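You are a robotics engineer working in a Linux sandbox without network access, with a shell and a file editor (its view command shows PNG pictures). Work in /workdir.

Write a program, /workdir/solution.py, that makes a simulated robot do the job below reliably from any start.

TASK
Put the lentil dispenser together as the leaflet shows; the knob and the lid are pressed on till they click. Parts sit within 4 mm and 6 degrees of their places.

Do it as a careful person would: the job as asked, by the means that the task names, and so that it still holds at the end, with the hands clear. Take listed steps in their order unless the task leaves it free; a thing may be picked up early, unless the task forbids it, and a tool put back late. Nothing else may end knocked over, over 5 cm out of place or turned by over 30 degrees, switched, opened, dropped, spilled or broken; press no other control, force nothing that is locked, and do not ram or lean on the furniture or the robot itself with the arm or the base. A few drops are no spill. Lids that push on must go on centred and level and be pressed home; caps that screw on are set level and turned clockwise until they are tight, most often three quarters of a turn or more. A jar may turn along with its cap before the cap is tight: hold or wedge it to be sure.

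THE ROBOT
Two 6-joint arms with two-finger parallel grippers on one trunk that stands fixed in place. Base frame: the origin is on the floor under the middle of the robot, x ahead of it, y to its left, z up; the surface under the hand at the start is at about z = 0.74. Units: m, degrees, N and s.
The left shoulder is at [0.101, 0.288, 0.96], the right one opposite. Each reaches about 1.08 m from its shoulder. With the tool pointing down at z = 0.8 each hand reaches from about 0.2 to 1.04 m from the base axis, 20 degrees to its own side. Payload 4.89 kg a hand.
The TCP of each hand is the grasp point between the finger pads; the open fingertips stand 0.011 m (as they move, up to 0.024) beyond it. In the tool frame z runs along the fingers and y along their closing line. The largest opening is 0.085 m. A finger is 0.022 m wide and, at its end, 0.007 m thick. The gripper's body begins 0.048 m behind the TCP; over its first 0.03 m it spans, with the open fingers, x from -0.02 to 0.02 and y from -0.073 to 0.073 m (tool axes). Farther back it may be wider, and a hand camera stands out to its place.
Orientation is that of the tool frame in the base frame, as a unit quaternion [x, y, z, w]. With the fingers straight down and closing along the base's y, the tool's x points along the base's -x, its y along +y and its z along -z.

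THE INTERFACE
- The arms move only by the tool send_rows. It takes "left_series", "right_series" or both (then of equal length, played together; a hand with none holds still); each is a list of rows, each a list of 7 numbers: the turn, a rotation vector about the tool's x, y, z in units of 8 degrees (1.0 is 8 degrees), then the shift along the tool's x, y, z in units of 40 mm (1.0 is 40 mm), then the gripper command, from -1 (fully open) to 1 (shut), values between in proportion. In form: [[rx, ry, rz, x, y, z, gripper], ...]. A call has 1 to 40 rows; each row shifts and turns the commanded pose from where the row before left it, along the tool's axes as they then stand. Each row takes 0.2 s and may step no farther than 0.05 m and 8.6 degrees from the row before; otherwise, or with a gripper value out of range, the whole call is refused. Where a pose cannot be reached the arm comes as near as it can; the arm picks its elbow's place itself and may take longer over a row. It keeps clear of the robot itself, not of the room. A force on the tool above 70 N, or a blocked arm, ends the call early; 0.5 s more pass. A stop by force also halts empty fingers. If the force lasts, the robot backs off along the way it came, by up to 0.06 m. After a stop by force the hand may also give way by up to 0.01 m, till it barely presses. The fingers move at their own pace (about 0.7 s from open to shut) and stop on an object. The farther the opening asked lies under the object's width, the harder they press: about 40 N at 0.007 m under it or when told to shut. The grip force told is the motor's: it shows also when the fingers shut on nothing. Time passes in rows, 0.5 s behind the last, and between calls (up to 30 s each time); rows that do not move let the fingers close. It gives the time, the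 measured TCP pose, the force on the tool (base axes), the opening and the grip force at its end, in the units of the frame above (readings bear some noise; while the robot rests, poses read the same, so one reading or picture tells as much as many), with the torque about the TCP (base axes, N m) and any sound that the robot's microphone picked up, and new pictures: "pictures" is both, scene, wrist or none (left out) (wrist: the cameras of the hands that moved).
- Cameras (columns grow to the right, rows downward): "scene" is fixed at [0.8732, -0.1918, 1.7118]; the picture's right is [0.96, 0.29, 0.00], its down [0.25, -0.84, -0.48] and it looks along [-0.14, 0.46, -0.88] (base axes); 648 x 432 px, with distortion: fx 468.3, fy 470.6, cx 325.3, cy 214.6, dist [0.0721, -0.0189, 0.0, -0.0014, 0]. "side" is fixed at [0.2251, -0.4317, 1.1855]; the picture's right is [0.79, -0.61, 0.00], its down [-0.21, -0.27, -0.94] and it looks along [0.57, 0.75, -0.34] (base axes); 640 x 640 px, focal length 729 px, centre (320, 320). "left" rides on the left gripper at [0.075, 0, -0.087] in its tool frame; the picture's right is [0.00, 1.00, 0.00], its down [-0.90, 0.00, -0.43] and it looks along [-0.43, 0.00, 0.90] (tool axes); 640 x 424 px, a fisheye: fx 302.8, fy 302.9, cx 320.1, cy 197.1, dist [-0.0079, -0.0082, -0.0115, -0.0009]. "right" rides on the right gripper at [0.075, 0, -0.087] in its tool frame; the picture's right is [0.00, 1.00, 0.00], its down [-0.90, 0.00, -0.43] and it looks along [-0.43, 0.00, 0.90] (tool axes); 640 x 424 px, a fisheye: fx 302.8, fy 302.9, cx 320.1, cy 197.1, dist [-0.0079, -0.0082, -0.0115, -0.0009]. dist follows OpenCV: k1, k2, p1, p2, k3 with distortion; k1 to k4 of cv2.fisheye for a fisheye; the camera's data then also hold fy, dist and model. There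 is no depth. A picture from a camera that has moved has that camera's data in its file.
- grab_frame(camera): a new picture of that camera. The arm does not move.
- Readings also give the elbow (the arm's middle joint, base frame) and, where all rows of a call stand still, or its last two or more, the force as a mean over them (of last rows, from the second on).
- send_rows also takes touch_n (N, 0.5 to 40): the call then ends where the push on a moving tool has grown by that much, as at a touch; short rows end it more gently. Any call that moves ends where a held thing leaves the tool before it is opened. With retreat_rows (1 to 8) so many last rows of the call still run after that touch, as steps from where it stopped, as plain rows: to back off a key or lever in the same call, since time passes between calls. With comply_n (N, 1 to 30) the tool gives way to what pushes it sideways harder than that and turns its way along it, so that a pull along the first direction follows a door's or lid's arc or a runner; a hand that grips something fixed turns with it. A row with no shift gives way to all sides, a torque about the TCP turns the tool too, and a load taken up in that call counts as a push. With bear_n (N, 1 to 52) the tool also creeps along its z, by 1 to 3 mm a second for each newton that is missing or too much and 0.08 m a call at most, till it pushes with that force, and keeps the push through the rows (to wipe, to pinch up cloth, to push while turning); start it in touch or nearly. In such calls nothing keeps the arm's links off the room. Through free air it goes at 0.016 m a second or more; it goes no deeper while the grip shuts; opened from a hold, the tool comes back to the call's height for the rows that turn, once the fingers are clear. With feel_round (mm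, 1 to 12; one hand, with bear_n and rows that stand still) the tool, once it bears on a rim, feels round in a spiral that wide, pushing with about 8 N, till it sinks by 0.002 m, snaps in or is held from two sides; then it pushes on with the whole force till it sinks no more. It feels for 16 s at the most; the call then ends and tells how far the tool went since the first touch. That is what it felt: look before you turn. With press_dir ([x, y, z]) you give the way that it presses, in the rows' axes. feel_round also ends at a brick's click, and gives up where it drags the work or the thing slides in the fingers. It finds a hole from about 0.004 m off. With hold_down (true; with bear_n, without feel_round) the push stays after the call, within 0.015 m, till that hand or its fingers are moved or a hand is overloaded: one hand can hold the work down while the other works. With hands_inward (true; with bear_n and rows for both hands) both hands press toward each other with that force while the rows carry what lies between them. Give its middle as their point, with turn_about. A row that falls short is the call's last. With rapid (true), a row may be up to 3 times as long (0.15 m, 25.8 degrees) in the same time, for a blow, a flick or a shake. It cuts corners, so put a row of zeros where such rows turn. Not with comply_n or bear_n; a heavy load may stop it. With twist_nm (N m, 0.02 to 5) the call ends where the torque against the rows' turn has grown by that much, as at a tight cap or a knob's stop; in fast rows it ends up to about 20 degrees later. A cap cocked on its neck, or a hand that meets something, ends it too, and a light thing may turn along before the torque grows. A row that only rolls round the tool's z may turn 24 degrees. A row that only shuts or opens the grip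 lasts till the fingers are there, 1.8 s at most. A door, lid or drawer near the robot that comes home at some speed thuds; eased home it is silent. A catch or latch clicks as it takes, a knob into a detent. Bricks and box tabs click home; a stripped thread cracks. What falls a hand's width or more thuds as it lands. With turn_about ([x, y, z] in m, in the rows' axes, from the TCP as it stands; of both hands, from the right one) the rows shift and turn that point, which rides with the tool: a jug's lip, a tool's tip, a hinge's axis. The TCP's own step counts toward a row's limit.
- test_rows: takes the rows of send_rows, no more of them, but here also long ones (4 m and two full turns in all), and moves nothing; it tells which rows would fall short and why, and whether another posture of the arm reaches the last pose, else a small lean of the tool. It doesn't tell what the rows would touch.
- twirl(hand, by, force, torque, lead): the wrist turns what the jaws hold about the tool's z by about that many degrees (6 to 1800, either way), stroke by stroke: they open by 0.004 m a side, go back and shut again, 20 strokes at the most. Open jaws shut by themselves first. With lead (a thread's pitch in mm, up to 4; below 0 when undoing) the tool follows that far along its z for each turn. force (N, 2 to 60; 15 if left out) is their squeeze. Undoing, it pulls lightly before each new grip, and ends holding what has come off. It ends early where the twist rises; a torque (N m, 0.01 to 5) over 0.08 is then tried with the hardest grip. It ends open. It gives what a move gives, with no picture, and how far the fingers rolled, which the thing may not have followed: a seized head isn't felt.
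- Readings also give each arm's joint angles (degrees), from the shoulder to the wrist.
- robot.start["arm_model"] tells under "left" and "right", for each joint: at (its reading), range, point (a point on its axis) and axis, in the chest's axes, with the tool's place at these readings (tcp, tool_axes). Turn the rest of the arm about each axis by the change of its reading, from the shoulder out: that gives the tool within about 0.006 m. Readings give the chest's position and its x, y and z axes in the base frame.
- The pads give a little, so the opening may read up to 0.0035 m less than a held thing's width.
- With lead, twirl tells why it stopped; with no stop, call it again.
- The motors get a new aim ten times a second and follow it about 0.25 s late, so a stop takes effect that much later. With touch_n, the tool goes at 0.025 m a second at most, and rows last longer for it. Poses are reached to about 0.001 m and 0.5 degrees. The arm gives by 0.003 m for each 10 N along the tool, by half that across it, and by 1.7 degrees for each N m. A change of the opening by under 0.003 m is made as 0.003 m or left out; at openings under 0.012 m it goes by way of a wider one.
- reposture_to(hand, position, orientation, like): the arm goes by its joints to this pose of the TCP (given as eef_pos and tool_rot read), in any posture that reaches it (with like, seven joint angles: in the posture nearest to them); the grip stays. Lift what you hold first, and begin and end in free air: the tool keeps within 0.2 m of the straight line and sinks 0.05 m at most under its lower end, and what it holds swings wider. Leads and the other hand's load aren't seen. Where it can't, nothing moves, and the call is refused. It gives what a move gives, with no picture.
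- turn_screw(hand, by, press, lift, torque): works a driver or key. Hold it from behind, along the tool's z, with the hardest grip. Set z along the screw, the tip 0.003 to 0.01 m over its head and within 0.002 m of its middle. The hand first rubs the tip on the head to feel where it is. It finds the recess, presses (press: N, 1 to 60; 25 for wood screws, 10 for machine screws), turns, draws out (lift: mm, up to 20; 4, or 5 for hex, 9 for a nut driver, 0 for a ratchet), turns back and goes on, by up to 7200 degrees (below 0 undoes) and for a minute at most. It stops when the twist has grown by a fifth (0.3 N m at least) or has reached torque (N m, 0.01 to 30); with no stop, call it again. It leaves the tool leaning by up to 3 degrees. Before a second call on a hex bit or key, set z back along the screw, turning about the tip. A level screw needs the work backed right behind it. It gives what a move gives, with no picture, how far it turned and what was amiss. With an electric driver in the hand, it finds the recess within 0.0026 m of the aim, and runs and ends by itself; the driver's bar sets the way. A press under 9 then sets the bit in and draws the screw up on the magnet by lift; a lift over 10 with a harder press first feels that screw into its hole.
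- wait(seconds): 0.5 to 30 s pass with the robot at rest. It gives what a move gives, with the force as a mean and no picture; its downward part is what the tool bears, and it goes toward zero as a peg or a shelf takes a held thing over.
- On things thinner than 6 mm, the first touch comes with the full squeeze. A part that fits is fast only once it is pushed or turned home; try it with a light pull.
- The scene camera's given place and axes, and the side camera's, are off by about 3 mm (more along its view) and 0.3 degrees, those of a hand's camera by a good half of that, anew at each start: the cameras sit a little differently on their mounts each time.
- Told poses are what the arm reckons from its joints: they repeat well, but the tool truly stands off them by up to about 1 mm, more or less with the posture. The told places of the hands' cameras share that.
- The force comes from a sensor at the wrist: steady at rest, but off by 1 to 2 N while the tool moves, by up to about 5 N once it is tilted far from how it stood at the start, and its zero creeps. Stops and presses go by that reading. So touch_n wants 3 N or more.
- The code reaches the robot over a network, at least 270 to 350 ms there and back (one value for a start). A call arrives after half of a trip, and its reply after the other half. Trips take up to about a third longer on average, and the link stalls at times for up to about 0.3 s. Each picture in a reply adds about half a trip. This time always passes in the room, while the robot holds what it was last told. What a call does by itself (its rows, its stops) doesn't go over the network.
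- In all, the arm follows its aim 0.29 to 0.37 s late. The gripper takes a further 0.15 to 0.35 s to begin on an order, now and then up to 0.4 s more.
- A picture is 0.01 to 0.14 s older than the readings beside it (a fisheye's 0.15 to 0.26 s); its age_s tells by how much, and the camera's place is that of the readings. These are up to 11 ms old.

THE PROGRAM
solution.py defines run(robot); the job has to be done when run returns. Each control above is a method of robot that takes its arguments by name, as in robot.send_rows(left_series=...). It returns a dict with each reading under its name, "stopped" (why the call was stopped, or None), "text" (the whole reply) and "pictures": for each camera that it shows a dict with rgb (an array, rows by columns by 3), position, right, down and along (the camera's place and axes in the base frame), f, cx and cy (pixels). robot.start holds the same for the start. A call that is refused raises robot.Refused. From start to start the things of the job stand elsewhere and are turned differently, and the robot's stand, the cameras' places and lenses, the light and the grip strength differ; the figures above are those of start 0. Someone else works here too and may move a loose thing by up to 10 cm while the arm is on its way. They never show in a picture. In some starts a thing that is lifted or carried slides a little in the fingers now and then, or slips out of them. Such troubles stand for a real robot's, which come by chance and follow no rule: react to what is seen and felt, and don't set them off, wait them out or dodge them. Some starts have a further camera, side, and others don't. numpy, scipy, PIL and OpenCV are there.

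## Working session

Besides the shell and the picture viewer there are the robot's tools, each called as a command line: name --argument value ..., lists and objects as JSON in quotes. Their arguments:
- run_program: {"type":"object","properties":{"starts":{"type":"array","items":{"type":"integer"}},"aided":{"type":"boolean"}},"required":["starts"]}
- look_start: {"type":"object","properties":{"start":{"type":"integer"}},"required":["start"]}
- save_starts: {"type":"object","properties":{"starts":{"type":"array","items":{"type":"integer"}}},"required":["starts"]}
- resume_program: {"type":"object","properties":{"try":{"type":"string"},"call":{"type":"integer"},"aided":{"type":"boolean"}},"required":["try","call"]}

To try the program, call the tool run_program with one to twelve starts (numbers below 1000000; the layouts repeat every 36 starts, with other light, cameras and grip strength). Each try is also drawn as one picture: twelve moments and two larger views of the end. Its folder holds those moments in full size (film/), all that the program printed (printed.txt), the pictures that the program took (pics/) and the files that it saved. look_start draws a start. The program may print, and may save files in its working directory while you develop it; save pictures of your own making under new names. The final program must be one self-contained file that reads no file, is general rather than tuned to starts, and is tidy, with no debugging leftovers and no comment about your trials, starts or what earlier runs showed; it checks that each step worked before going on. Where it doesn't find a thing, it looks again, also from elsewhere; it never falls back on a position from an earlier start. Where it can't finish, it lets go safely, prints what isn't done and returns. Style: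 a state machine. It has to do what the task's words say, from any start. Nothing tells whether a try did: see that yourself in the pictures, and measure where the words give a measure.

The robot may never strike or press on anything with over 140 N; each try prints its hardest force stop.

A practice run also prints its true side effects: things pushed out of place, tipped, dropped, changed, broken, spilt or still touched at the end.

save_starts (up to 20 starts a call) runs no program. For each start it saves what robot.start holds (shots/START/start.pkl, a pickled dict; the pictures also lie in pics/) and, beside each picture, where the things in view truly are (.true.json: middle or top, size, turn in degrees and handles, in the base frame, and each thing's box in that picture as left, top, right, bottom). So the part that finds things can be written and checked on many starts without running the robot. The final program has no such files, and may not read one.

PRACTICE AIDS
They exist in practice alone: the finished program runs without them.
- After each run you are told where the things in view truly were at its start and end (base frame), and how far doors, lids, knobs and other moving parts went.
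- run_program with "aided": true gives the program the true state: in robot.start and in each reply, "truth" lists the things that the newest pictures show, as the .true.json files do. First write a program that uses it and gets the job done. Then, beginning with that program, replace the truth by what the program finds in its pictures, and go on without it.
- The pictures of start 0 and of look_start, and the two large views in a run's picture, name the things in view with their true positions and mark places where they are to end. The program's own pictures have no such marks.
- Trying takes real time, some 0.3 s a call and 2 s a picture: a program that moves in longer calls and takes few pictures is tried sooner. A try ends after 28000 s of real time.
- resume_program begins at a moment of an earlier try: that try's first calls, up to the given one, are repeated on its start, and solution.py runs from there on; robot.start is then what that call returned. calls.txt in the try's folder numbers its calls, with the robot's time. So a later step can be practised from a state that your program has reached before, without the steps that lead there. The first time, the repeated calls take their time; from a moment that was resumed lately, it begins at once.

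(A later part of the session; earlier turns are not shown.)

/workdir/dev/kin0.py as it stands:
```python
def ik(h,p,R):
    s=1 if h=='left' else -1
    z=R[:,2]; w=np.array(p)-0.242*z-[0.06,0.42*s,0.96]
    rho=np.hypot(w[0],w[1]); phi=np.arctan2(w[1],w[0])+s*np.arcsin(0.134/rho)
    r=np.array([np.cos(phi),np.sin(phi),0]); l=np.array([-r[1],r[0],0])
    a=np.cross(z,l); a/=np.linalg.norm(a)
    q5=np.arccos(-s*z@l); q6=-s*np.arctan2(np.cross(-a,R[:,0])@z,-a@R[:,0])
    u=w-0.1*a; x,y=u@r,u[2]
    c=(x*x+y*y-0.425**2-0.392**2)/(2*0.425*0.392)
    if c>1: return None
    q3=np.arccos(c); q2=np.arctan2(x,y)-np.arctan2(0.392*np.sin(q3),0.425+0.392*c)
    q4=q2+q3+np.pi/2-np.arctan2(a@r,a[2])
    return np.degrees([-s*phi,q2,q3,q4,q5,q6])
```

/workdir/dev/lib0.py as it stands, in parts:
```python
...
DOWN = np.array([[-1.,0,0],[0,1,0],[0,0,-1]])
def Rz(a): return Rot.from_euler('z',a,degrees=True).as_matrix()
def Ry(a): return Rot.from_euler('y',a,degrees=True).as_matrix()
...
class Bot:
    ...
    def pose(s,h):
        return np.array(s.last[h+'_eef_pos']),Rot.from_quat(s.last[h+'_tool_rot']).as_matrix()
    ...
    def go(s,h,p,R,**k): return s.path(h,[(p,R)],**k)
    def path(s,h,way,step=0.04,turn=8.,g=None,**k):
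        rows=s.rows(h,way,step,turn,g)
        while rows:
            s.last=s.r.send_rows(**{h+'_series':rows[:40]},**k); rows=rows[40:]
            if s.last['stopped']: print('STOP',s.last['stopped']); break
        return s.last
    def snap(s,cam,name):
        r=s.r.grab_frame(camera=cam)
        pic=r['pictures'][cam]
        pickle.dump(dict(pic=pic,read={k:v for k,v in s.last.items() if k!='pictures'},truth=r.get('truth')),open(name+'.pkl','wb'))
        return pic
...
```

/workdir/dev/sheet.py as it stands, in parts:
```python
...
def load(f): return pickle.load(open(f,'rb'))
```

run_program --starts '[24]' --aided true

```text
start 24: the program ran to its end; ended at 121 s after 58 calls; force stops 0; side effects: none; picture: runs/006_start24/film.png
truly, at the start (base frame, m): dispenser foot middle [0.7, 0.319, 0.772], turned 124.0 degrees; spill tray middle [0.85, 0.437, 0.762], turned 100.0 degrees; catch cup middle [0.763, 0.6, 0.777], turned 19.0 degrees; post middle [0.699, 0.455, 0.798], turned -90.0 degrees; post middle [0.699, 0.515, 0.798], turned -90.0 degrees; bridge middle [0.876, 0.655, 0.766], turned -118.0 degrees; wheel housing middle [0.871, 0.148, 0.787], turned -43.0 degrees; paddle wheel middle [0.713, 0.185, 0.775], turned -90.0 degrees; canister middle [0.905, 0.0, 0.794], turned -112.0 degrees; turning knob middle [0.689, -0.088, 0.75], turned -162.0 degrees; canister lid middle [0.753, 0.01, 0.769], turned 56.0 degrees; dispenser board middle [0.774, 0.32, 0.758], turned -90.0 degrees; checked napkin middle [0.82, -0.192, 0.761], its own corners [[0.827, -0.146, 0.741], [0.717, -0.17, 0.742], [0.845, -0.199, 0.78], [0.909, -0.246, 0.741]], 27% lying open; door lever middle [0.489, 0.972, 1.021], turned to -0.0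 degrees (shut 0.0, open 40.0)
truly, at the end (base frame, m): dispenser foot middle [0.7, 0.319, 0.772], turned 124.0 degrees; spill tray middle [0.85, 0.437, 0.762], turned 100.0 degrees; catch cup middle [0.763, 0.6, 0.777], turned 19.0 degrees; post middle [0.668, 0.367, 0.812], turned -56.0 degrees; post middle [0.732, 0.271, 0.812], turned -56.0 degrees; bridge middle [0.7, 0.319, 0.85], turned 124.0 degrees; wheel housing middle [0.7, 0.319, 0.879], turned -56.0 degrees; paddle wheel middle [0.696, 0.316, 0.887], turned -56.0 degrees; canister middle [0.905, 0.0, 0.794], turned -112.0 degrees; turning knob middle [0.689, -0.088, 0.75], turned -162.0 degrees; canister lid middle [0.753, 0.01, 0.769], turned 56.0 degrees; dispenser board middle [0.774, 0.32, 0.758], turned -90.0 degrees
truly, parts that move: door lever turns from 0 (shut) to 40 (open) degrees: -0 at the start, -0 to -0 on the way, -0 at the end
ne
STOP stopped in row 9 (left hand): the force on the tool changed by as much as was asked; the commanded pose now lies on the row's line, as far along as the tool got
bridge down [0.70001686 0.31897501 0.8656    ] 65.8 [0.7005 0.3188 0.8676] [-1.0, -0.2, 1.0] 0.0633 stopped in row 9 (left hand): the force on the tool changed by as much as was asked; the commanded pose now lies on the row's line, as far along as the tool got None

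rest 67.1 [0.7005 0.3188 0.8676] [-1.0, -0.3, 0.4] 0.0633 None None
[('dispenser foot', [0.7, 0.319, 0.772], 124.0, 0), ('post', [0.668, 0.367, 0.812], -56.0, 0), ('post', [0.732, 0.271, 0.812], -56.0, 0), ('bridge', [0.7, 0.319, 0.85], 124.0, 0), ('wheel housing', [0.871, 0.148, 0.787], -43.0, 0), ('paddle wheel', [0.713, 0.185, 0.775], -90.0, 90)]
housing grasp 80.5 [0.8713 0.1488 0.8155] [-0.5, 0.3, 0.4] 0.056 None None
STOP stopped in row 9 (left hand): the force on the tool changed by as much as was asked; the commanded pose now lies on the row's line, as far along as the tool got
housing down [0.70065468 0.31944158 0.909     ] 88.7 [0.7007 0.3196 0.9075] [-0.5, -0.2, 1.0] 0.056 stopped in row 9 (left hand): the force on the tool changed by as much as was asked; the commanded pose now lies on the row's line, as far along as the tool got None

rest 90.1 [0.7007 0.3196 0.9076] [-0.7, 0.0, 0.7] 0.056 None None
[('dispenser foot', [0.7, 0.319, 0.772], 124.0, 0), ('post', [0.668, 0.367, 0.812], -56.0, 0), ('post', [0.732, 0.271, 0.812], -56.0, 0), ('bridge', [0.7, 0.319, 0.85], 124.0, 0), ('wheel housing', [0.7, 0.319, 0.879], -56.0, 0), ('paddle wheel', [0.713, 0.185, 0.775], -90.0, 90)]
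wheel grasp 104.2 [0.7129 0.1854 0.782 ] [-1.2, -0.1, -0.6] 0.076 None None
STOP stopped in row 9 (left hand): the force on the tool changed by as much as was asked; the commanded pose now lies on the row's line, as far along as the tool got
wheel down [0.6948021  0.31597646 0.895     ] 112.2 [0.6956 0.3164 0.894 ] [-0.3, 0.7, 1.0] 0.076 stopped in row 9 (left hand): the force on the tool changed by as much as was asked; the commanded pose now lies on the row's line, as far along as the tool got None

rest 113.6 [0.6956 0.3164 0.8941] [-0.6, 0.7, 0.2] 0.076 None None
[('dispenser foot', [0.7, 0.319, 0.772], 124.0, 0), ('post', [0.668, 0.367, 0.812], -56.0, 0), ('post', [0.732, 0.271, 0.812], -56.0, 0), ('bridge', [0.7, 0.319, 0.85], 124.0, 0), ('wheel housing', [0.7, 0.319, 0.879], -56.0, 0), ('paddle wheel', [0.696, 0.316, 0.887], -56.0, 90)]
```

```bash
cd /workdir
tail -4 runs/006_start24/calls.txt; ls runs/006_start24/pics | tail -4; grep -n "post. down" runs/006_start24/printed.txt | cut -c1-120
```

```text
55 116.9 s send_rows
56 117.2 s grab_frame
57 120.1 s send_rows
58 120.4 s grab_frame
074_side.json
074_side.png
077_side.json
077_side.png
3:post0 down [0.66748391 0.36702826 0.854     ] 18.4 [0.668  0.3673 0.8559] [-0.2, -1.1, 1.1] 0.01 stopped in row 9 (lef
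15:post1 down [0.73226738 0.27080398 0.8541    ] 40.4 [0.7321 0.2706 0.8558] [-0.6, -0.2, 0.9] 0.01 stopped in row 10 (l
```

```bash
cd /workdir; cat > dev/e5.py <<'E'
def run(robot):
    b=Bot(robot)
    h='left'
    def show(tag,h='left'):
        p,R=b.pose(h)
        print(tag,b.last['t'],p,b.last[h+'_contact_force'],b.last[h+'_finger_gap'],b.last['stopped'],[(k,v) for k,v in b.last.items() if 'sound' in k or 'hear' in k])
    def grip(g,h='left'):
        b.g[h]=g; b.last=robot.send_rows(**{h+'_series':[[0,0,0,0,0,0,g]]*2})
    def tr():
        r=robot.grab_frame(camera='side')
        print('    ',[(t['name'][-7:],t['centre'],t['yaw'],t['tilt']) for t in r['truth'] if t['name'] in('wheel housing','paddle wheel','dispenser foot','turning knob')])
    def settle(h,p,R):
        b.go(h,p,R,step=0.02); b.last=robot.wait(seconds=0.5)
    K=np.array([0.689,-0.088,0.74]); F=np.array([0.7005,0.3192,0.887]); f=Rz(34)[:,0]
    al=30
    R=Rz(34)@Ry(al)@DOWN
    G=np.array([0,0,0.014])      # grasp point on knob axis
    p=K+G-R[:,2]*0.016
    b.path('right',[(p+[0,0,0.15],R),(p+[0,0,0.05],R)],g=0.)
    settle('right',p,R); grip(1.,'right'); show('knob','right')
    p1,R1=b.pose('right'); kb=R1.T@(K-p1); kd=R1.T@np.array([0,0,-1.])
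    R2=Rz(34)@Ry(al-90)@DOWN
    place=lambda d:F-f*d-R2@kb
    b.path('right',[(p+[0,0,0.2],R),(place(0.15)+[0,0,0.03],R2),(place(0.08),R2)],turn=6); show('pre','right'); print(place(0.08),R2@kd)
    RH=Rz(34-180)@DOWN
    b.path('left',[([0.7,0.4,1.05],Rz(-70)@DOWN),(F+[0,0,0.1],RH)],g=-0.8); 
    settle('left',F+[0,0,0.018],RH); show('hold'); grip(1.); show('held')
    settle('right',place(0.05),R2); show('near','right'); print(place(0.05)); tr()
    b.snap('right','knobview'); b.snap('left','holdview')
    for i in range(24):
        v=R2.T@f*0.001/0.04
        b.last=robot.send_rows(right_series=[[0,0,0,*v,1.],[0,0,0,0,0,0,1.],[0,0,0,0,0,0,1.]])
        pr=b.pose('right')[0]+R2@kb
        fr=np.array(b.last['right_mean force']); fl=np.array(b.last['left_contact_force'])
        print(i,'d=%.1f'%((F-pr)@f*1e3),'FR',(Rz(-34)@fr).round(1),'FL',(Rz(-34)@fl).round(1),'L moved %.1f'%((b.pose('left')[0]-F)@f*1e3),b.last['stopped'],[l for l in b.last['text'].split('\n') if 'sound' in l or 'click' in l])
    tr()
    grip(0.,'right'); tr()
E
cat dev/lib0.py dev/kin0.py dev/e5.py > solution.py
```

```text
(no output)
```

resume_program --try "006_start24" --call 58 --aided true

```text
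start 24: the program ran to its end; ended at 190 s after 41 calls; force stops 0; side effects: wheel housing is still touched; picture: runs/007_start24/film.png
truly, at the start (base frame, m): dispenser foot middle [0.7, 0.319, 0.772], turned 124.0 degrees; spill tray middle [0.85, 0.437, 0.762], turned 100.0 degrees; catch cup middle [0.763, 0.6, 0.777], turned 19.0 degrees; post middle [0.699, 0.455, 0.798], turned -90.0 degrees; post middle [0.699, 0.515, 0.798], turned -90.0 degrees; bridge middle [0.876, 0.655, 0.766], turned -118.0 degrees; wheel housing middle [0.871, 0.148, 0.787], turned -43.0 degrees; paddle wheel middle [0.713, 0.185, 0.775], turned -90.0 degrees; canister middle [0.905, 0.0, 0.794], turned -112.0 degrees; turning knob middle [0.689, -0.088, 0.75], turned -162.0 degrees; canister lid middle [0.753, 0.01, 0.769], turned 56.0 degrees; dispenser board middle [0.774, 0.32, 0.758], turned -90.0 degrees; checked napkin middle [0.82, -0.192, 0.761], its own corners [[0.827, -0.146, 0.741], [0.717, -0.17, 0.742], [0.845, -0.199, 0.78], [0.909, -0.246, 0.741]], 27% lying open; door lever middle [0.489, 0.972, 1.021], turned to -0.0 degrees (shut 0.0, open 40.0)
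truly, at the end (base frame, m): dispenser foot middle [0.7, 0.319, 0.772], turned 124.0 degrees; spill tray middle [0.85, 0.437, 0.762], turned 100.0 degrees; catch cup middle [0.763, 0.6, 0.777], turned 19.0 degrees; post middle [0.668, 0.367, 0.812], turned -56.0 degrees; post middle [0.732, 0.271, 0.812], turned -56.0 degrees; bridge middle [0.7, 0.319, 0.85], turned 124.0 degrees; wheel housing middle [0.7, 0.319, 0.879], turned -56.0 degrees; paddle wheel middle [0.696, 0.316, 0.887], turned -55.0 degrees; canister middle [0.905, 0.0, 0.794], turned -112.0 degrees; turning knob middle [0.68, -0.093, 0.75], turned 180.0 degrees; canister lid middle [0.753, 0.01, 0.769], turned 56.0 degrees; dispenser board middle [0.774, 0.32, 0.758], turned -90.0 degrees; dispenser leaflet middle [1.043, 0.347, 0.873], turned -90.0 degrees
truly, parts that move: door lever turns from 0 (shut) to 40 (open) degrees: -0 at the start, -0 to -0 on the way, -0 at the end
5] [ 0.83872293  0.54455641 -0.00147189]
hold 138.2 [0.7014 0.3194 0.906 ] [-0.6, 0.0, 0.2] 0.0765 None []
held 140.8 [0.7014 0.3194 0.9061] [-0.6, 0.3, 0.4] 0.056 None []
near 146.9 [0.6263 0.271  0.8956] [1.0, 0.5, -0.9] 0.0 None []
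[0.6264085  0.27138737 0.89605505]
     [('er foot', [0.7, 0.319, 0.772], 124.0, 0), ('housing', [0.7, 0.319, 0.879], -56.0, 0), ('e wheel', [0.696, 0.316, 0.887], -56.0, 90), ('ng knob', [0.68, -0.093, 0.75], 180.0, 0)]
0 d=49.0 FR [ 1.1 -0.5 -0.6] FL [-1.   0.2  1.5] L moved 0.9 None []
1 d=47.8 FR [ 0.9 -0.4 -0.7] FL [-0.7  0.2  1.1] L moved 0.9 None []
2 d=47.2 FR [ 1.3 -0.5 -0.7] FL [-1.1 -0.1  1.2] L moved 0.9 None []
3 d=45.8 FR [ 1.3 -0.5 -0.7] FL [-1.1  0.   0.9] L moved 0.9 None []
4 d=44.9 FR [ 1.3 -0.7 -0.9] FL [-1.2  0.2  1.4] L moved 0.9 None []
5 d=43.9 FR [ 1.2 -0.6 -0.8] FL [-1.  -0.2  1. ] L moved 0.9 None []
6 d=42.7 FR [ 1.1 -0.8 -0.7] FL [-0.8 -0.3  1.3] L moved 0.9 None []
7 d=41.8 FR [ 1.  -0.4 -0.7] FL [-0.9  0.   1. ] L moved 0.9 None []
8 d=40.7 FR [ 1.1 -0.5 -0.6] FL [-1.  -0.1  1. ] L moved 0.9 None []
9 d=39.8 FR [ 1.  -0.7 -0.7] FL [-0.9  0.3  1.3] L moved 0.9 None []
10 d=38.5 FR [ 1.2 -0.5 -0.7] FL [-0.8  0.2  1.4] L moved 0.9 None []
11 d=37.4 FR [ 1.1 -0.3 -0.7] FL [-0.8 -0.2  1.3] L moved 0.9 None []
12 d=36.6 FR [ 1.  -0.3 -0.7] FL [-1.   0.2  1.2] L moved 0.9 None []
13 d=36.3 FR [ 0.8 -0.7 -0.7] FL [-1.1  0.1  1.1] L moved 0.9 None []
14 d=34.7 FR [ 1.1 -0.5 -0.9] FL [-1.1 -0.2  1.1] L moved 0.9 None []
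15 d=33.5 FR [ 1.2 -0.5 -0.8] FL [-1.1 -0.1  1.2] L moved 0.9 None []
16 d=32.5 FR [ 1.1 -0.5 -0.7] FL [-0.9 -0.1  1.6] L moved 0.9 None []
17 d=31.1 FR [ 0.9 -0.5 -0.6] FL [-1.  -0.1  1.2] L moved 0.9 None []
18 d=30.5 FR [ 0.7 -0.4 -0.6] FL [-0.8  0.1  1.2] L moved 0.9 None []
19 d=29.2 FR [ 0.6 -0.4 -0.6] FL [-1.2 -0.3  1.1] L moved 0.9 None []
20 d=28.1 FR [ 1.  -0.4 -0.6] FL [-1.1 -0.1  1.1] L moved 0.9 None []
21 d=28.1 FR [ 1.1 -0.5 -0.6] FL [-0.9 -0.1  1.2] L moved 0.9 None []
22 d=27.5 FR [ 0.3 -0.4 -0.3] FL [-0.1 -0.2  0.9] L moved 0.9 None []
23 d=26.8 FR [-1.8 -0.5 -0.4] FL [ 1.5 -0.5  0.6] L moved 1.4 None []
     [('er foot', [0.7, 0.319, 0.772], 124.0, 0), ('housing', [0.701, 0.319, 0.879], -56.0, 0), ('e wheel', [0.697, 0.316, 0.887], -56.0, 90), ('ng knob', [0.68, -0.093, 0.75], 180.0, 0)]
     [('er foot', [0.7, 0.319, 0.772], 124.0, 0), ('housing', [0.7, 0.319, 0.879], -56.0, 0), ('e wheel', [0.696, 0.316, 0.887], -55.0, 90), ('ng knob', [0.68, -0.093, 0.75], 180.0, 0)]
```

```bash
cd /workdir; head -5 runs/007_start24/printed.txt | cut -c1-400; sed -n 58,68p runs/007_start24/calls.txt; ls runs/007_start24/film
```

```text
knob 128.6 [ 0.6958 -0.082   0.7782] [-3.1, 3.6, 25.8] 0.0268 None []
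STOP stopped in row 3 (right hand): the held thing left the tool; the commanded pose is now the measured one
pre 130.0 [ 0.6949 -0.0836  0.8449] [0.3, 0.7, 0.4] 0.0 stopped in row 3 (right hand): the held thing left the tool; the commanded pose is now the measured one []
[0.60153737 0.25461158 0.89605505] [ 0.83872293  0.54455641 -0.00147189]
hold 138.2 [0.7014 0.3194 0.906 ] [-0.6, 0.0, 0.2] 0.0765 None []
58 120.4 s grab_frame
59 123.9 s send_rows
60 125.5 s send_rows
61 126.8 s wait
62 128.6 s send_rows
63 130.0 s send_rows
64 134.8 s send_rows
65 136.8 s send_rows
66 138.2 s wait
67 140.8 s send_rows
68 145.5 s send_rows
00_0s.png
01_11s.png
02_30s.png
03_42s.png
04_62s.png
05_75s.png
06_92s.png
07_104s.png
08_127s.png
09_146s.png
10_172s.png
11_190s.png
```

View /workdir/runs/007_start24/film.png

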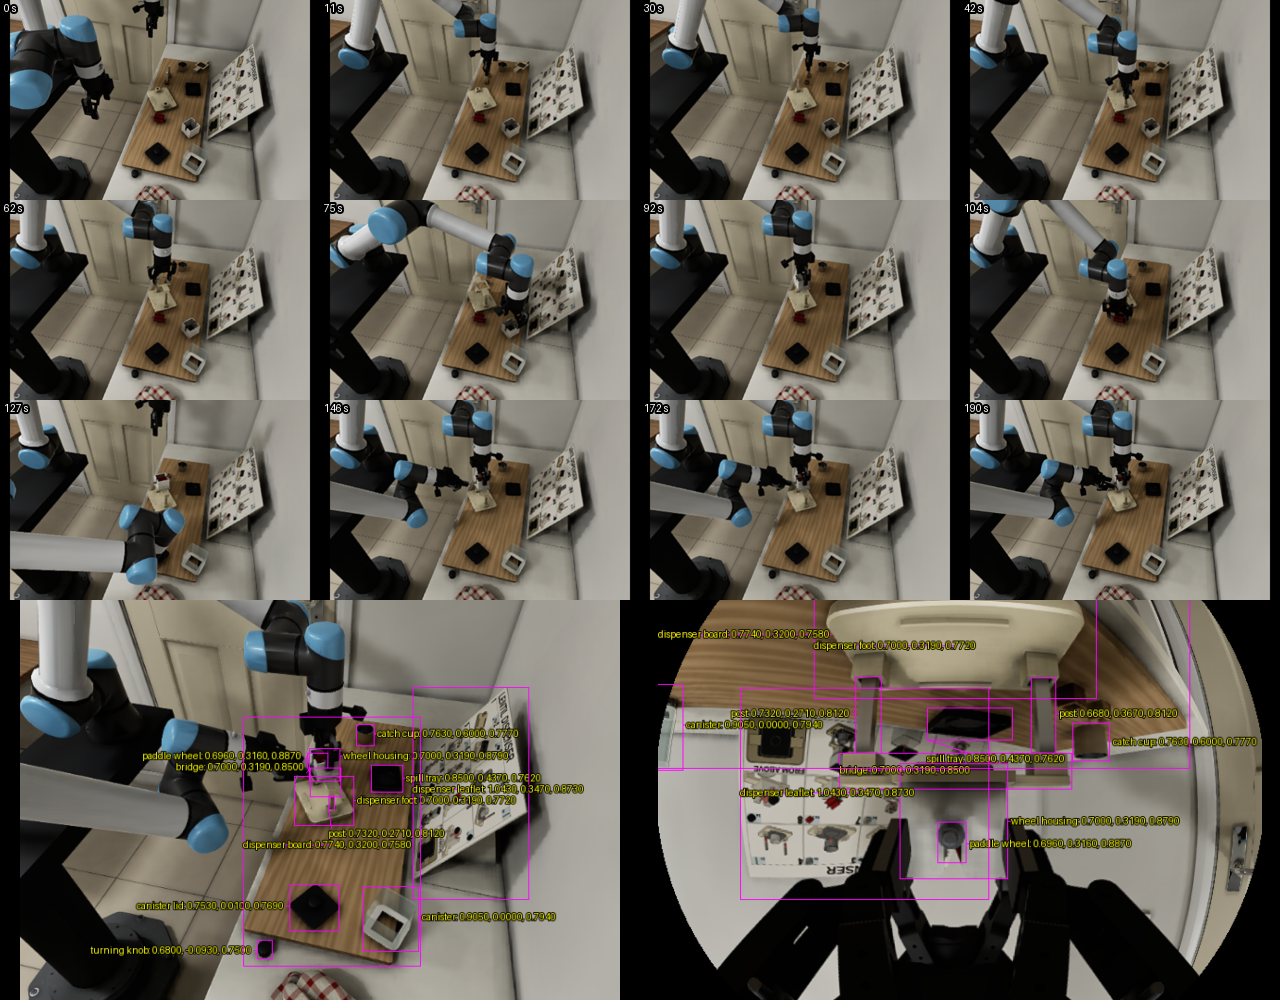

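```bash
cd /workdir; sed -i 's/R=Rz(34)@Ry(al)@DOWN/R=Rz(90)@Ry(al)@DOWN/; s/G=np.array(\[0,0,0.014\])/G=np.array([0,0,0.015])/' dev/e5.py; cat dev/lib0.py dev/kin0.py dev/e5.py > solution.py
```

```text
(no output)
```

resume_program --try "006_start24" --call 58 --aided true

```text
start 24: the program ran to its end; ended at 192 s after 41 calls; force stops 0; side effects: wheel housing is still touched; picture: runs/008_start24/film.png
truly, at the start (base frame, m): dispenser foot middle [0.7, 0.319, 0.772], turned 124.0 degrees; spill tray middle [0.85, 0.437, 0.762], turned 100.0 degrees; catch cup middle [0.763, 0.6, 0.777], turned 19.0 degrees; post middle [0.699, 0.455, 0.798], turned -90.0 degrees; post middle [0.699, 0.515, 0.798], turned -90.0 degrees; bridge middle [0.876, 0.655, 0.766], turned -118.0 degrees; wheel housing middle [0.871, 0.148, 0.787], turned -43.0 degrees; paddle wheel middle [0.713, 0.185, 0.775], turned -90.0 degrees; canister middle [0.905, 0.0, 0.794], turned -112.0 degrees; turning knob middle [0.689, -0.088, 0.75], turned -162.0 degrees; canister lid middle [0.753, 0.01, 0.769], turned 56.0 degrees; dispenser board middle [0.774, 0.32, 0.758], turned -90.0 degrees; checked napkin middle [0.82, -0.192, 0.761], its own corners [[0.827, -0.146, 0.741], [0.717, -0.17, 0.742], [0.845, -0.199, 0.78], [0.909, -0.246, 0.741]], 27% lying open; door lever middle [0.489, 0.972, 1.021], turned to -0.0 degrees (shut 0.0, open 40.0)
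truly, at the end (base frame, m): dispenser foot middle [0.7, 0.319, 0.772], turned 124.0 degrees; spill tray middle [0.85, 0.437, 0.762], turned 100.0 degrees; catch cup middle [0.763, 0.6, 0.777], turned 19.0 degrees; post middle [0.668, 0.367, 0.812], turned -56.0 degrees; post middle [0.732, 0.271, 0.812], turned -56.0 degrees; bridge middle [0.7, 0.319, 0.85], turned 124.0 degrees; wheel housing middle [0.7, 0.319, 0.879], turned -56.0 degrees; paddle wheel middle [0.696, 0.317, 0.887], turned -56.0 degrees; canister middle [0.905, 0.0, 0.794], turned -112.0 degrees; turning knob middle [0.663, 0.295, 0.887], turned 125.0 degrees; canister lid middle [0.753, 0.01, 0.769], turned 56.0 degrees; dispenser board middle [0.774, 0.32, 0.758], turned -90.0 degrees; dispenser leaflet middle [1.043, 0.347, 0.873], turned -90.0 degrees
truly, parts that move: door lever turns from 0 (shut) to 40 (open) degrees: -0 at the start, -0 to -0 on the way, -0 at the end
2 0.89423213] [0.82964377 0.55826298 0.00580224]
hold 143.6 [0.7005 0.3192 0.9054] [-0.2, 0.8, 0.1] 0.0765 None []
held 146.3 [0.7006 0.3192 0.9056] [-0.1, 0.7, -0.1] 0.056 None []
near 149.0 [0.6356 0.275  0.8938] [0.9, 0.5, -1.1] 0.0284 None []
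[0.63505274 0.27505741 0.89423213]
     [('er foot', [0.7, 0.319, 0.772], 124.0, 0), ('housing', [0.7, 0.319, 0.879], -56.0, 0), ('e wheel', [0.696, 0.316, 0.887], -56.0, 90), ('ng knob', [0.651, 0.286, 0.888], 124.0, 90)]
0 d=48.4 FR [ 0.9 -0.2 -0.9] FL [-0.1  0.7  0.2] L moved 0.1 None []
1 d=47.1 FR [ 1.1 -0.2 -0.9] FL [-0.   0.5  0.4] L moved 0.1 None []
2 d=46.3 FR [ 1.2 -0.2 -1. ] FL [0.  0.6 0.4] L moved 0.1 None []
3 d=45.0 FR [ 1.2 -0.4 -1. ] FL [-0.1  0.6 -0.1] L moved 0.1 None []
4 d=44.1 FR [ 1.2 -0.5 -1. ] FL [ 0.1  0.7 -0.1] L moved 0.1 None []
5 d=43.1 FR [ 1.2 -0.5 -0.9] FL [-0.3  0.4  0.1] L moved 0.1 None []
6 d=42.1 FR [ 1.1 -0.3 -1. ] FL [0.1 0.7 0. ] L moved 0.1 None []
7 d=41.4 FR [ 0.6 -0.2 -1.1] FL [0.7 0.4 0.2] L moved 0.2 None []
8 d=40.5 FR [ 1.1 -0.2 -1. ] FL [-0.1  0.3  0.4] L moved -0.1 None []
9 d=39.8 FR [ 1.  -0.4 -0.9] FL [-0.2  0.3  0.6] L moved 0.1 None []
10 d=38.4 FR [ 1.  -0.4 -0.8] FL [0.  0.  0.3] L moved 0.1 None []
11 d=37.5 FR [ 1.1 -0.3 -1. ] FL [-0.3  0.1  0.6] L moved 0.1 None []
12 d=36.3 FR [ 1.1 -0.3 -1. ] FL [-0.4  0.1  0.7] L moved 0.1 None []
13 d=35.2 FR [ 1.  -0.5 -1. ] FL [-0.5 -0.2  0.5] L moved 0.1 None []
14 d=34.2 FR [ 1.  -0.3 -1.1] FL [-0.2  0.   1. ] L moved 0.1 None []
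15 d=33.0 FR [ 1.2 -0.6 -1. ] FL [-0.2  0.2  0.4] L moved 0.1 None []
16 d=32.5 FR [-0.4 -0.3 -0.9] FL [ 1.3 -0.2  0.4] L moved 0.3 None []
17 d=32.3 FR [-1.4 -0.1 -1.1] FL [ 1.8 -0.2  0.8] L moved 0.5 None []
18 d=31.3 FR [-4.1 -0.7 -1.2] FL [4.9 0.2 0.3] L moved 1.2 None []
19 d=30.7 FR [-5.7 -0.9 -1.2] FL [6.4 0.7 0.4] L moved 1.8 None []
20 d=30.2 FR [-7.3 -0.5 -1.5] FL [ 7.3 -0.6  0.1] L moved 2.1 None []
21 d=29.6 FR [-8.6 -0.5 -1.7] FL [8.8 0.2 0.6] L moved 2.6 None []
22 d=29.0 FR [-9.6 -0.7 -1.9] FL [10.   0.3  0.5] L moved 3.1 None []
23 d=28.4 FR [-11.4  -0.6  -2. ] FL [11.4  0.4  0.6] L moved 3.8 None []
     [('er foot', [0.7, 0.319, 0.772], 124.0, 0), ('housing', [0.703, 0.322, 0.88], -56.0, 1), ('e wheel', [0.699, 0.319, 0.888], -56.0, 91), ('ng knob', [0.668, 0.299, 0.888], 124.0, 90)]
     [('er foot', [0.7, 0.319, 0.772], 124.0, 0), ('housing', [0.7, 0.319, 0.879], -56.0, 0), ('e wheel', [0.696, 0.317, 0.887], -56.0, 90), ('ng knob', [0.663, 0.295, 0.887], 125.0, 90)]
```

```bash
cd /workdir; tail -6 runs/008_start24/calls.txt; cat > dev/e6.py <<'E'
def run(robot):
    b=Bot(robot)
    F=np.array([0.7005,0.3192,0.887]); f=Rz(34)[:,0]
    def tr():
        r=robot.grab_frame(camera='side')
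        print('    ',[(t['name'][-7:],t['centre'],t['yaw'],t['tilt']) for t in r['truth'] if t['name'] in('wheel housing','paddle wheel','dispenser foot','turning knob')])
    R2=b.pose('right')[1]; RL=b.pose('left')[1]; z=[0,0,0,0,0,0,1.]
    for i in range(14):
        v=R2.T@f*0.0007/0.04; w=-RL.T@f*(0.0007 if i>2 else 0.001)/0.04
        b.last=robot.send_rows(right_series=[[0,0,0,*v,1.],z,z],left_series=[[0,0,0,*w,1.],z,z])
        fr=np.array(b.last['right_mean force']); fl=np.array(b.last['left_contact_force'])
        print(i,'d=%.1f'%((F-b.pose('right')[0])@f*1e3),'FR',(Rz(-34)@fr).round(1),'FL',(Rz(-34)@fl).round(1),'L %.1f'%((b.pose('left')[0]-F)@f*1e3),b.last['stopped'],[l for l in b.last['text'].split('\n') if not l.startswith(('left','right','chest','t:'))])
        if 'click' in b.last['text']: print([k for k in b.last]); break
    tr()
    b.last=robot.send_rows(right_series=[[0,0,0,0,0,0,0.]]*2); tr()
E
cat dev/lib0.py dev/kin0.py dev/e6.py > solution.py
```

```text
94 185.5 s send_rows
95 187.1 s send_rows
96 188.6 s send_rows
97 189.0 s grab_frame
98 191.0 s send_rows
99 191.3 s grab_frame
```

resume_program --try "008_start24" --call 96 --aided true

```text
start 24: the program ran to its end; ended at 215 s after 17 calls; force stops 0; side effects: wheel housing is still touched; picture: runs/009_start24/film.png
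truly, at the start (base frame, m): dispenser foot middle [0.7, 0.319, 0.772], turned 124.0 degrees; spill tray middle [0.85, 0.437, 0.762], turned 100.0 degrees; catch cup middle [0.763, 0.6, 0.777], turned 19.0 degrees; post middle [0.699, 0.455, 0.798], turned -90.0 degrees; post middle [0.699, 0.515, 0.798], turned -90.0 degrees; bridge middle [0.876, 0.655, 0.766], turned -118.0 degrees; wheel housing middle [0.871, 0.148, 0.787], turned -43.0 degrees; paddle wheel middle [0.713, 0.185, 0.775], turned -90.0 degrees; canister middle [0.905, 0.0, 0.794], turned -112.0 degrees; turning knob middle [0.689, -0.088, 0.75], turned -162.0 degrees; canister lid middle [0.753, 0.01, 0.769], turned 56.0 degrees; dispenser board middle [0.774, 0.32, 0.758], turned -90.0 degrees; checked napkin middle [0.82, -0.192, 0.761], its own corners [[0.827, -0.146, 0.741], [0.717, -0.17, 0.742], [0.845, -0.199, 0.78], [0.909, -0.246, 0.741]], 27% lying open; door lever middle [0.489, 0.972, 1.021], turned to -0.0 degrees (shut 0.0, open 40.0)
truly, at the end (base frame, m): dispenser foot middle [0.7, 0.319, 0.772], turned 124.0 degrees; spill tray middle [0.85, 0.437, 0.762], turned 100.0 degrees; catch cup middle [0.763, 0.6, 0.777], turned 19.0 degrees; post middle [0.667, 0.367, 0.812], turned -56.0 degrees; post middle [0.732, 0.271, 0.812], turned -56.0 degrees; bridge middle [0.7, 0.32, 0.85], turned 124.0 degrees; wheel housing middle [0.698, 0.319, 0.881], turned -56.0 degrees; paddle wheel middle [0.691, 0.315, 0.889], turned -56.0 degrees; canister middle [0.905, 0.0, 0.794], turned -112.0 degrees; turning knob middle [0.662, 0.295, 0.888], turned 124.0 degrees; canister lid middle [0.753, 0.01, 0.769], turned 56.0 degrees; dispenser board middle [0.774, 0.32, 0.758], turned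 -90.0 degrees; dispenser leaflet middle [1.043, 0.347, 0.873], turned -90.0 degrees
truly, parts that move: door lever turns from 0 (shut) to 40 (open) degrees: -0 at the start, -0 to -0 on the way, -0 at the end
0 d=57.5 FR [-13.9  -0.5  -0.9] FL [13.8  0.7  0.2] L 3.5 None []
1 d=56.9 FR [-15.1  -1.   -1.8] FL [15.3  1.5 -0.2] L 3.3 None ['heard: snap']
2 d=57.1 FR [-17.9  -0.6  -1.5] FL [18.2  0.7  0. ] L 2.8 None []
3 d=56.7 FR [-19.9  -1.   -1.4] FL [19.8  1.7  0. ] L 3.5 None []
4 d=57.1 FR [-21.5  -1.2  -1.4] FL [21.2  1.4 -0.3] L 3.1 None []
5 d=56.7 FR [-23.6  -1.3  -0.7] FL [23.6  1.5 -0.3] L 3.3 None []
6 d=56.5 FR [-26.4  -0.9  -0.9] FL [26.8  0.7 -0.2] L 3.3 None []
7 d=56.8 FR [-27.7  -1.   -0.5] FL [27.3  1.3 -0.7] L 2.1 None []
8 d=56.2 FR [-27.7  -0.8  -0.1] FL [27.5  0.7 -1.6] L 1.6 None []
9 d=56.0 FR [-29.5  -0.9  -0.4] FL [29.6  0.8 -0.7] L 1.7 None []
10 d=56.0 FR [-29.7  -0.9  -0.6] FL [29.4  0.7 -1.2] L 1.7 None []
11 d=54.3 FR [-28.4  -0.4   0.4] FL [28.9 -0.2 -1.8] L 0.1 None []
12 d=54.4 FR [-29.   -0.6   0.3] FL [29.  -0.4 -1.4] L 0.1 None []
13 d=54.2 FR [-32.5  -0.2   0.8] FL [32.9 -0.5 -2.8] L 0.2 None []
     [('er foot', [0.7, 0.319, 0.772], 124.0, 0), ('housing', [0.7, 0.321, 0.881], -56.0, 2), ('e wheel', [0.696, 0.319, 0.889], -55.0, 92), ('ng knob', [0.666, 0.298, 0.888], 124.0, 92)]
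     [('er foot', [0.7, 0.319, 0.772], 124.0, 0), ('housing', [0.698, 0.319, 0.881], -56.0, 1), ('e wheel', [0.691, 0.315, 0.889], -56.0, 91), ('ng knob', [0.662, 0.295, 0.888], 124.0, 91)]
```

```bash
cd /workdir
cat > dev/e7.py <<'E'
def run(robot):
    b=Bot(robot)
    F=np.array([0.7005,0.3192,0.887]); f=Rz(34)[:,0]
    def tr():
        r=robot.grab_frame(camera='side')
        print('    ',[(t['name'][-7:],t['centre'],t['yaw'],t['tilt']) for t in r['truth'] if t['name'] in('wheel housing','paddle wheel','dispenser foot','turning knob')])
    def show(tag,h='left'):
        print(tag,b.last['t'],b.pose(h)[0],(Rz(-34)@b.last[h+'_contact_force']).round(1),b.last[h+'_finger_gap'],b.last[h+'_grip_force'],b.last['stopped'],[l for l in b.last['text'].split('\n') if l.startswith('heard')])
    def grip(g,h='left'):
        b.g[h]=g; b.last=robot.send_rows(**{h+'_series':[[0,0,0,0,0,0,g]]*2}); show(f'grip{g}')
    p,R=b.pose('right'); b.path('right',[(p-f*0.08,R),([0.5,-0.1,1.0],R)],g=0.)
    grip(-1); p,R=b.pose('left'); b.go('left',p+[0,0,0.06],R); tr()
    R=Rz(34-90)@DOWN; c=F-f*0.013
    b.go('left',c+[0,0,0.06],R); b.last=robot.wait(seconds=0.5); b.snap('left','pinch0')
    b.go('left',c+[0,0,0.019],R,step=0.004,touch_n=4); show('down'); b.snap('left','pinch1'); tr()
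    for gap in (0.082,0.079,0.076,0.070): grip(1-2*gap/0.085); tr()
    grip(-1); tr()
    p,R=b.pose('left'); b.go('left',p+[0,0,0.05],R,step=0.01); tr()
E
cat dev/lib0.py dev/kin0.py dev/e7.py > solution.py
```

```text
(no output)
```

resume_program --try "008_start24" --call 99 --aided true

```text
start 24: the program ran to its end; ended at 227 s after 22 calls; force stops 0; side effects: none; picture: runs/010_start24/film.png
truly, at the start (base frame, m): dispenser foot middle [0.7, 0.319, 0.772], turned 124.0 degrees; spill tray middle [0.85, 0.437, 0.762], turned 100.0 degrees; catch cup middle [0.763, 0.6, 0.777], turned 19.0 degrees; post middle [0.699, 0.455, 0.798], turned -90.0 degrees; post middle [0.699, 0.515, 0.798], turned -90.0 degrees; bridge middle [0.876, 0.655, 0.766], turned -118.0 degrees; wheel housing middle [0.871, 0.148, 0.787], turned -43.0 degrees; paddle wheel middle [0.713, 0.185, 0.775], turned -90.0 degrees; canister middle [0.905, 0.0, 0.794], turned -112.0 degrees; turning knob middle [0.689, -0.088, 0.75], turned -162.0 degrees; canister lid middle [0.753, 0.01, 0.769], turned 56.0 degrees; dispenser board middle [0.774, 0.32, 0.758], turned -90.0 degrees; checked napkin middle [0.82, -0.192, 0.761], its own corners [[0.827, -0.146, 0.741], [0.717, -0.17, 0.742], [0.845, -0.199, 0.78], [0.909, -0.246, 0.741]], 27% lying open; door lever middle [0.489, 0.972, 1.021], turned to -0.0 degrees (shut 0.0, open 40.0)
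truly, at the end (base frame, m): dispenser foot middle [0.7, 0.319, 0.772], turned 124.0 degrees; spill tray middle [0.85, 0.437, 0.762], turned 100.0 degrees; catch cup middle [0.763, 0.6, 0.777], turned 19.0 degrees; post middle [0.668, 0.367, 0.812], turned -56.0 degrees; post middle [0.732, 0.271, 0.812], turned -56.0 degrees; bridge middle [0.7, 0.319, 0.85], turned 124.0 degrees; wheel housing middle [0.7, 0.319, 0.879], turned -56.0 degrees; paddle wheel middle [0.696, 0.317, 0.887], turned -56.0 degrees; canister middle [0.905, 0.0, 0.794], turned -112.0 degrees; turning knob middle [0.665, 0.296, 0.886], turned 124.0 degrees; canister lid middle [0.753, 0.01, 0.769], turned 56.0 degrees; dispenser board middle [0.774, 0.32, 0.758], turned -90.0 degrees; dispenser leaflet middle [1.043, 0.347, 0.873], turned -90.0 degrees; checked napkin middle [0.82, -0.192, 0.761], its own corners [[0.827, -0.146, 0.741], [0.717, -0.17, 0.742], [0.845, -0.199, 0.78], [0.909, -0.246, 0.741]], 27% lying open
truly, parts that move: door lever turns from 0 (shut) to 40 (open) degrees: -0 at the start, -0 to -0 on the way, -0 at the end
grip-1 196.9 [0.7003 0.3191 0.9057] [-1.1 -0.5  0.1] 0.0853 0.1 None []
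     [('er foot', [0.7, 0.319, 0.772], 124.0, 0), ('housing', [0.7, 0.318, 0.879], -56.0, 0), ('e wheel', [0.695, 0.316, 0.887], -56.0, 90), ('ng knob', [0.663, 0.294, 0.886], 124.0, 90)]
down 207.3 [0.6897 0.3123 0.906 ] [-0.6  0.3  0.5] 0.0853 0.1 None []
     [('er foot', [0.7, 0.319, 0.772], 124.0, 0), ('housing', [0.699, 0.318, 0.879], -56.0, 0), ('e wheel', [0.695, 0.316, 0.887], -56.0, 90), ('ng knob', [0.663, 0.294, 0.886], 124.0, 90)]
grip-0.9294117647058824 209.7 [0.6896 0.3123 0.9061] [-0.3  0.1  0.5] 0.0824 0.1 None []
     [('er foot', [0.7, 0.319, 0.772], 124.0, 0), ('housing', [0.699, 0.318, 0.879], -56.0, 0), ('e wheel', [0.695, 0.316, 0.887], -56.0, 90), ('ng knob', [0.664, 0.295, 0.886], 124.0, 90)]
grip-0.8588235294117645 211.6 [0.6896 0.3123 0.9061] [-0.9  0.3  0.5] 0.08 1.2 None []
     [('er foot', [0.7, 0.319, 0.772], 124.0, 0), ('housing', [0.7, 0.319, 0.879], -56.0, 0), ('e wheel', [0.696, 0.317, 0.887], -56.0, 90), ('ng knob', [0.665, 0.296, 0.887], 124.0, 90)]
grip-0.7882352941176469 214.1 [0.6898 0.3124 0.9069] [-0.7  0.7  2.2] 0.0792 8.0 None []
     [('er foot', [0.7, 0.319, 0.772], 124.0, 0), ('housing', [0.7, 0.319, 0.879], -56.0, 1), ('e wheel', [0.696, 0.316, 0.887], -56.0, 91), ('ng knob', [0.665, 0.296, 0.886], 125.0, 87)]
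grip-0.6470588235294119 220.8 [0.6898 0.3123 0.9077] [-0.7  0.5  4.3] 0.0784 28.6 None []
     [('er foot', [0.7, 0.319, 0.772], 124.0, 0), ('housing', [0.7, 0.318, 0.879], -56.0, 1), ('e wheel', [0.695, 0.316, 0.887], -56.0, 91), ('ng knob', [0.665, 0.296, 0.886], 126.0, 85)]
grip-1 223.3 [0.6897 0.3122 0.9079] [-0.   0.5  0.1] 0.0853 0.0 None []
     [('er foot', [0.7, 0.319, 0.772], 124.0, 0), ('housing', [0.7, 0.319, 0.879], -56.0, 0), ('e wheel', [0.696, 0.317, 0.887], -56.0, 90), ('ng knob', [0.665, 0.296, 0.886], 124.0, 90)]
     [('er foot', [0.7, 0.319, 0.772], 124.0, 0), ('housing', [0.7, 0.319, 0.879], -56.0, 0), ('e wheel', [0.696, 0.317, 0.887], -56.0, 90), ('ng knob', [0.665, 0.296, 0.886], 124.0, 90)]
```

```bash
cd /workdir
python3 - <<'E'
import pickle,numpy as np
from scipy.spatial.transform import Rotation as Rot
for h in ('left','right'):
    A=[]
    for s in range(36):
        d=pickle.load(open(f'shots/{s}/start.pkl','rb')); c=d['pictures'][h]
        R=Rot.from_quat(d[h+'_tool_rot']).as_matrix()
        A.append(np.r_[R.T@(c['position']-np.array(d[h+'_eef_pos'])),R.T@c['along'],R.T@c['right'],c['f'],c['cx'],c['cy'],c['dist'],c['rgb'].shape[:2]])
    A=np.array(A); np.set_printoptions(suppress=True,precision=5,linewidth=200); print(A.mean(0));print(A.std(0))
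E
cat > dev/e8.py <<'E'
def run(robot):
    b=Bot(robot)
    def show(tag,h='left'):
        print(tag,b.last['t'],b.pose(h)[0],b.last.get(h+'_mean force'),b.last[h+'_wrist_torque'],b.last[h+'_finger_gap'],b.last['stopped'])
    def grip(g,h='left'):
        b.g[h]=g; b.last=robot.send_rows(**{h+'_series':[[0,0,0,0,0,0,g]]*2}); show(f'grip{g}')
    def tr():
        r=robot.grab_frame(camera='side'); print([k for k in r])
        print('    ',[(t['name'][-7:],t['centre'],t['yaw'],t['tilt']) for t in r['truth'] if t['name'] in('dispenser foot',)])
    F=np.array([0.847,0.362,0.756]); S=F+[-0.058,0,0.040]; R=Rz(90)@DOWN
    b.go('right',[0.5,-0.3,1.1],DOWN)
    b.path('left',[(S+[0,0,0.1],R)],g=0); b.go('left',S,R,step=0.015); b.last=robot.wait(seconds=0.5); show('at')
    grip(1.); b.go('left',S+[0,0,0.03],R,step=0.01); b.last=robot.wait(seconds=0.5); show('up'); tr(); b.snap('left','foot_in')
    F2=np.array([0.77,0.34,0.756]); S2=F2+Rz(-45)@[-0.058,0,0.040]; R2=Rz(45)@DOWN
    b.go('left',S2+[0,0,0.03],R2,step=0.01,turn=4); tr()
    b.go('left',S2+[0,0,-0.005],R2,step=0.004,touch_n=6); show('down'); grip(0.); b.go('left',S2+[0,0,0.15],R2); tr()
E
cat dev/lib0.py dev/kin0.py dev/e8.py > solution.py
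```

```text
[  0.07499  -0.00016  -0.08755  -0.43034   0.00004   0.90267  -0.00013   1.       -0.0001  302.8     320.1     197.1      -0.0079   -0.0082   -0.0115   -0.0009  424.      640.     ]
[0.00058 0.00053 0.00018 0.00101 0.00101 0.00049 0.00111 0.      0.0009  0.      0.      0.      0.      0.      0.      0.      0.      0.     ]
[  0.07489   0.00047  -0.08755  -0.43031   0.00005   0.90267   0.00021   1.        0.00004 302.8     320.1     197.1      -0.0079   -0.0082   -0.0115   -0.0009  424.      640.     ]
[0.00122 0.00162 0.00014 0.00107 0.00081 0.00052 0.00115 0.      0.00091 0.      0.      0.      0.      0.      0.      0.      0.      0.     ]
```

run_program --starts '[12]' --aided true

```text
start 12: the program ran to its end; ended at 27 s after 15 calls; force stops 0; side effects: none; picture: runs/011_start12/film.png
truly, at the start (base frame, m): dispenser foot middle [0.843, 0.361, 0.772], turned 0.0 degrees; spill tray middle [0.835, 0.479, 0.762], turned -90.0 degrees; catch cup middle [0.73, 0.634, 0.777], turned 148.0 degrees; post middle [0.695, 0.454, 0.798], turned -90.0 degrees; post middle [0.695, 0.514, 0.798], turned -90.0 degrees; bridge middle [0.893, 0.659, 0.759], turned 34.0 degrees; wheel housing middle [0.638, 0.267, 0.787], turned -71.0 degrees; paddle wheel middle [0.709, 0.184, 0.775], turned -90.0 degrees; canister middle [0.836, -0.021, 0.794], turned -53.0 degrees; turning knob middle [0.826, 0.07, 0.766], turned 147.0 degrees; canister lid middle [0.708, -0.027, 0.769], turned -89.0 degrees; checked napkin middle [0.82, -0.192, 0.761], its own corners [[0.827, -0.147, 0.741], [0.717, -0.17, 0.742], [0.845, -0.2, 0.78], [0.909, -0.246, 0.741]], 27% lying open; dispenser board middle [0.77, 0.319, 0.758], turned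 -90.0 degrees
truly, at the end (base frame, m): dispenser foot middle [0.769, 0.339, 0.772], turned -45.0 degrees; spill tray middle [0.835, 0.479, 0.762], turned -90.0 degrees; catch cup middle [0.73, 0.634, 0.777], turned 148.0 degrees; post middle [0.695, 0.454, 0.798], turned -90.0 degrees; post middle [0.695, 0.514, 0.798], turned -90.0 degrees; bridge middle [0.893, 0.659, 0.759], turned 34.0 degrees; wheel housing middle [0.638, 0.267, 0.787], turned -71.0 degrees; paddle wheel middle [0.709, 0.184, 0.775], turned -90.0 degrees; canister middle [0.836, -0.021, 0.794], turned -53.0 degrees; turning knob middle [0.827, 0.07, 0.766], turned 147.0 degrees; canister lid middle [0.708, -0.027, 0.769], turned -89.0 degrees; dispenser board middle [0.77, 0.319, 0.758], turned -90.0 degrees; dispenser leaflet middle [1.05, 0.27, 0.873], turned -90.0 degrees
at 9.5 [0.7892 0.3621 0.7964] [0.32, 0.39, 0.76] [-0.07, 0.08, 0.01] 0.0425 None
grip1.0 11.5 [0.786  0.3623 0.7965] [-5.07, 0.5, 1.71] [-0.15, 0.05, 0.03] 0.022 None
up 14.6 [0.7913 0.3618 0.825 ] [0.25, 0.42, -12.3] [-0.04, 0.81, -0.01] 0.022 None
['stopped', 'text', 'taken', 'truth', 'pictures']
     [('er foot', [0.849, 0.361, 0.799], 0.0, 1)]
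['stopped', 'text', 'taken', 'truth', 'pictures']
     [('er foot', [0.77, 0.34, 0.8], -45.0, 2)]
STOP stopped in row 9 (left hand): the force on the tool changed by as much as was asked; the commanded pose now lies on the row's line, as far along as the tool got
down 22.6 [0.7292 0.3817 0.7966] None [0.44, 0.34, 0.02] 0.022 stopped in row 9 (left hand): the force on the tool changed by as much as was asked; the commanded pose now lies on the row's line, as far along as the tool got
grip0.0 24.4 [0.7292 0.3806 0.797 ] [-0.21, 0.39, -1.4] [-0.05, 0.04, 0.01] 0.0428 None
['stopped', 'text', 'taken', 'truth', 'pictures']
     [('er foot', [0.769, 0.339, 0.772], -45.0, 0)]
```

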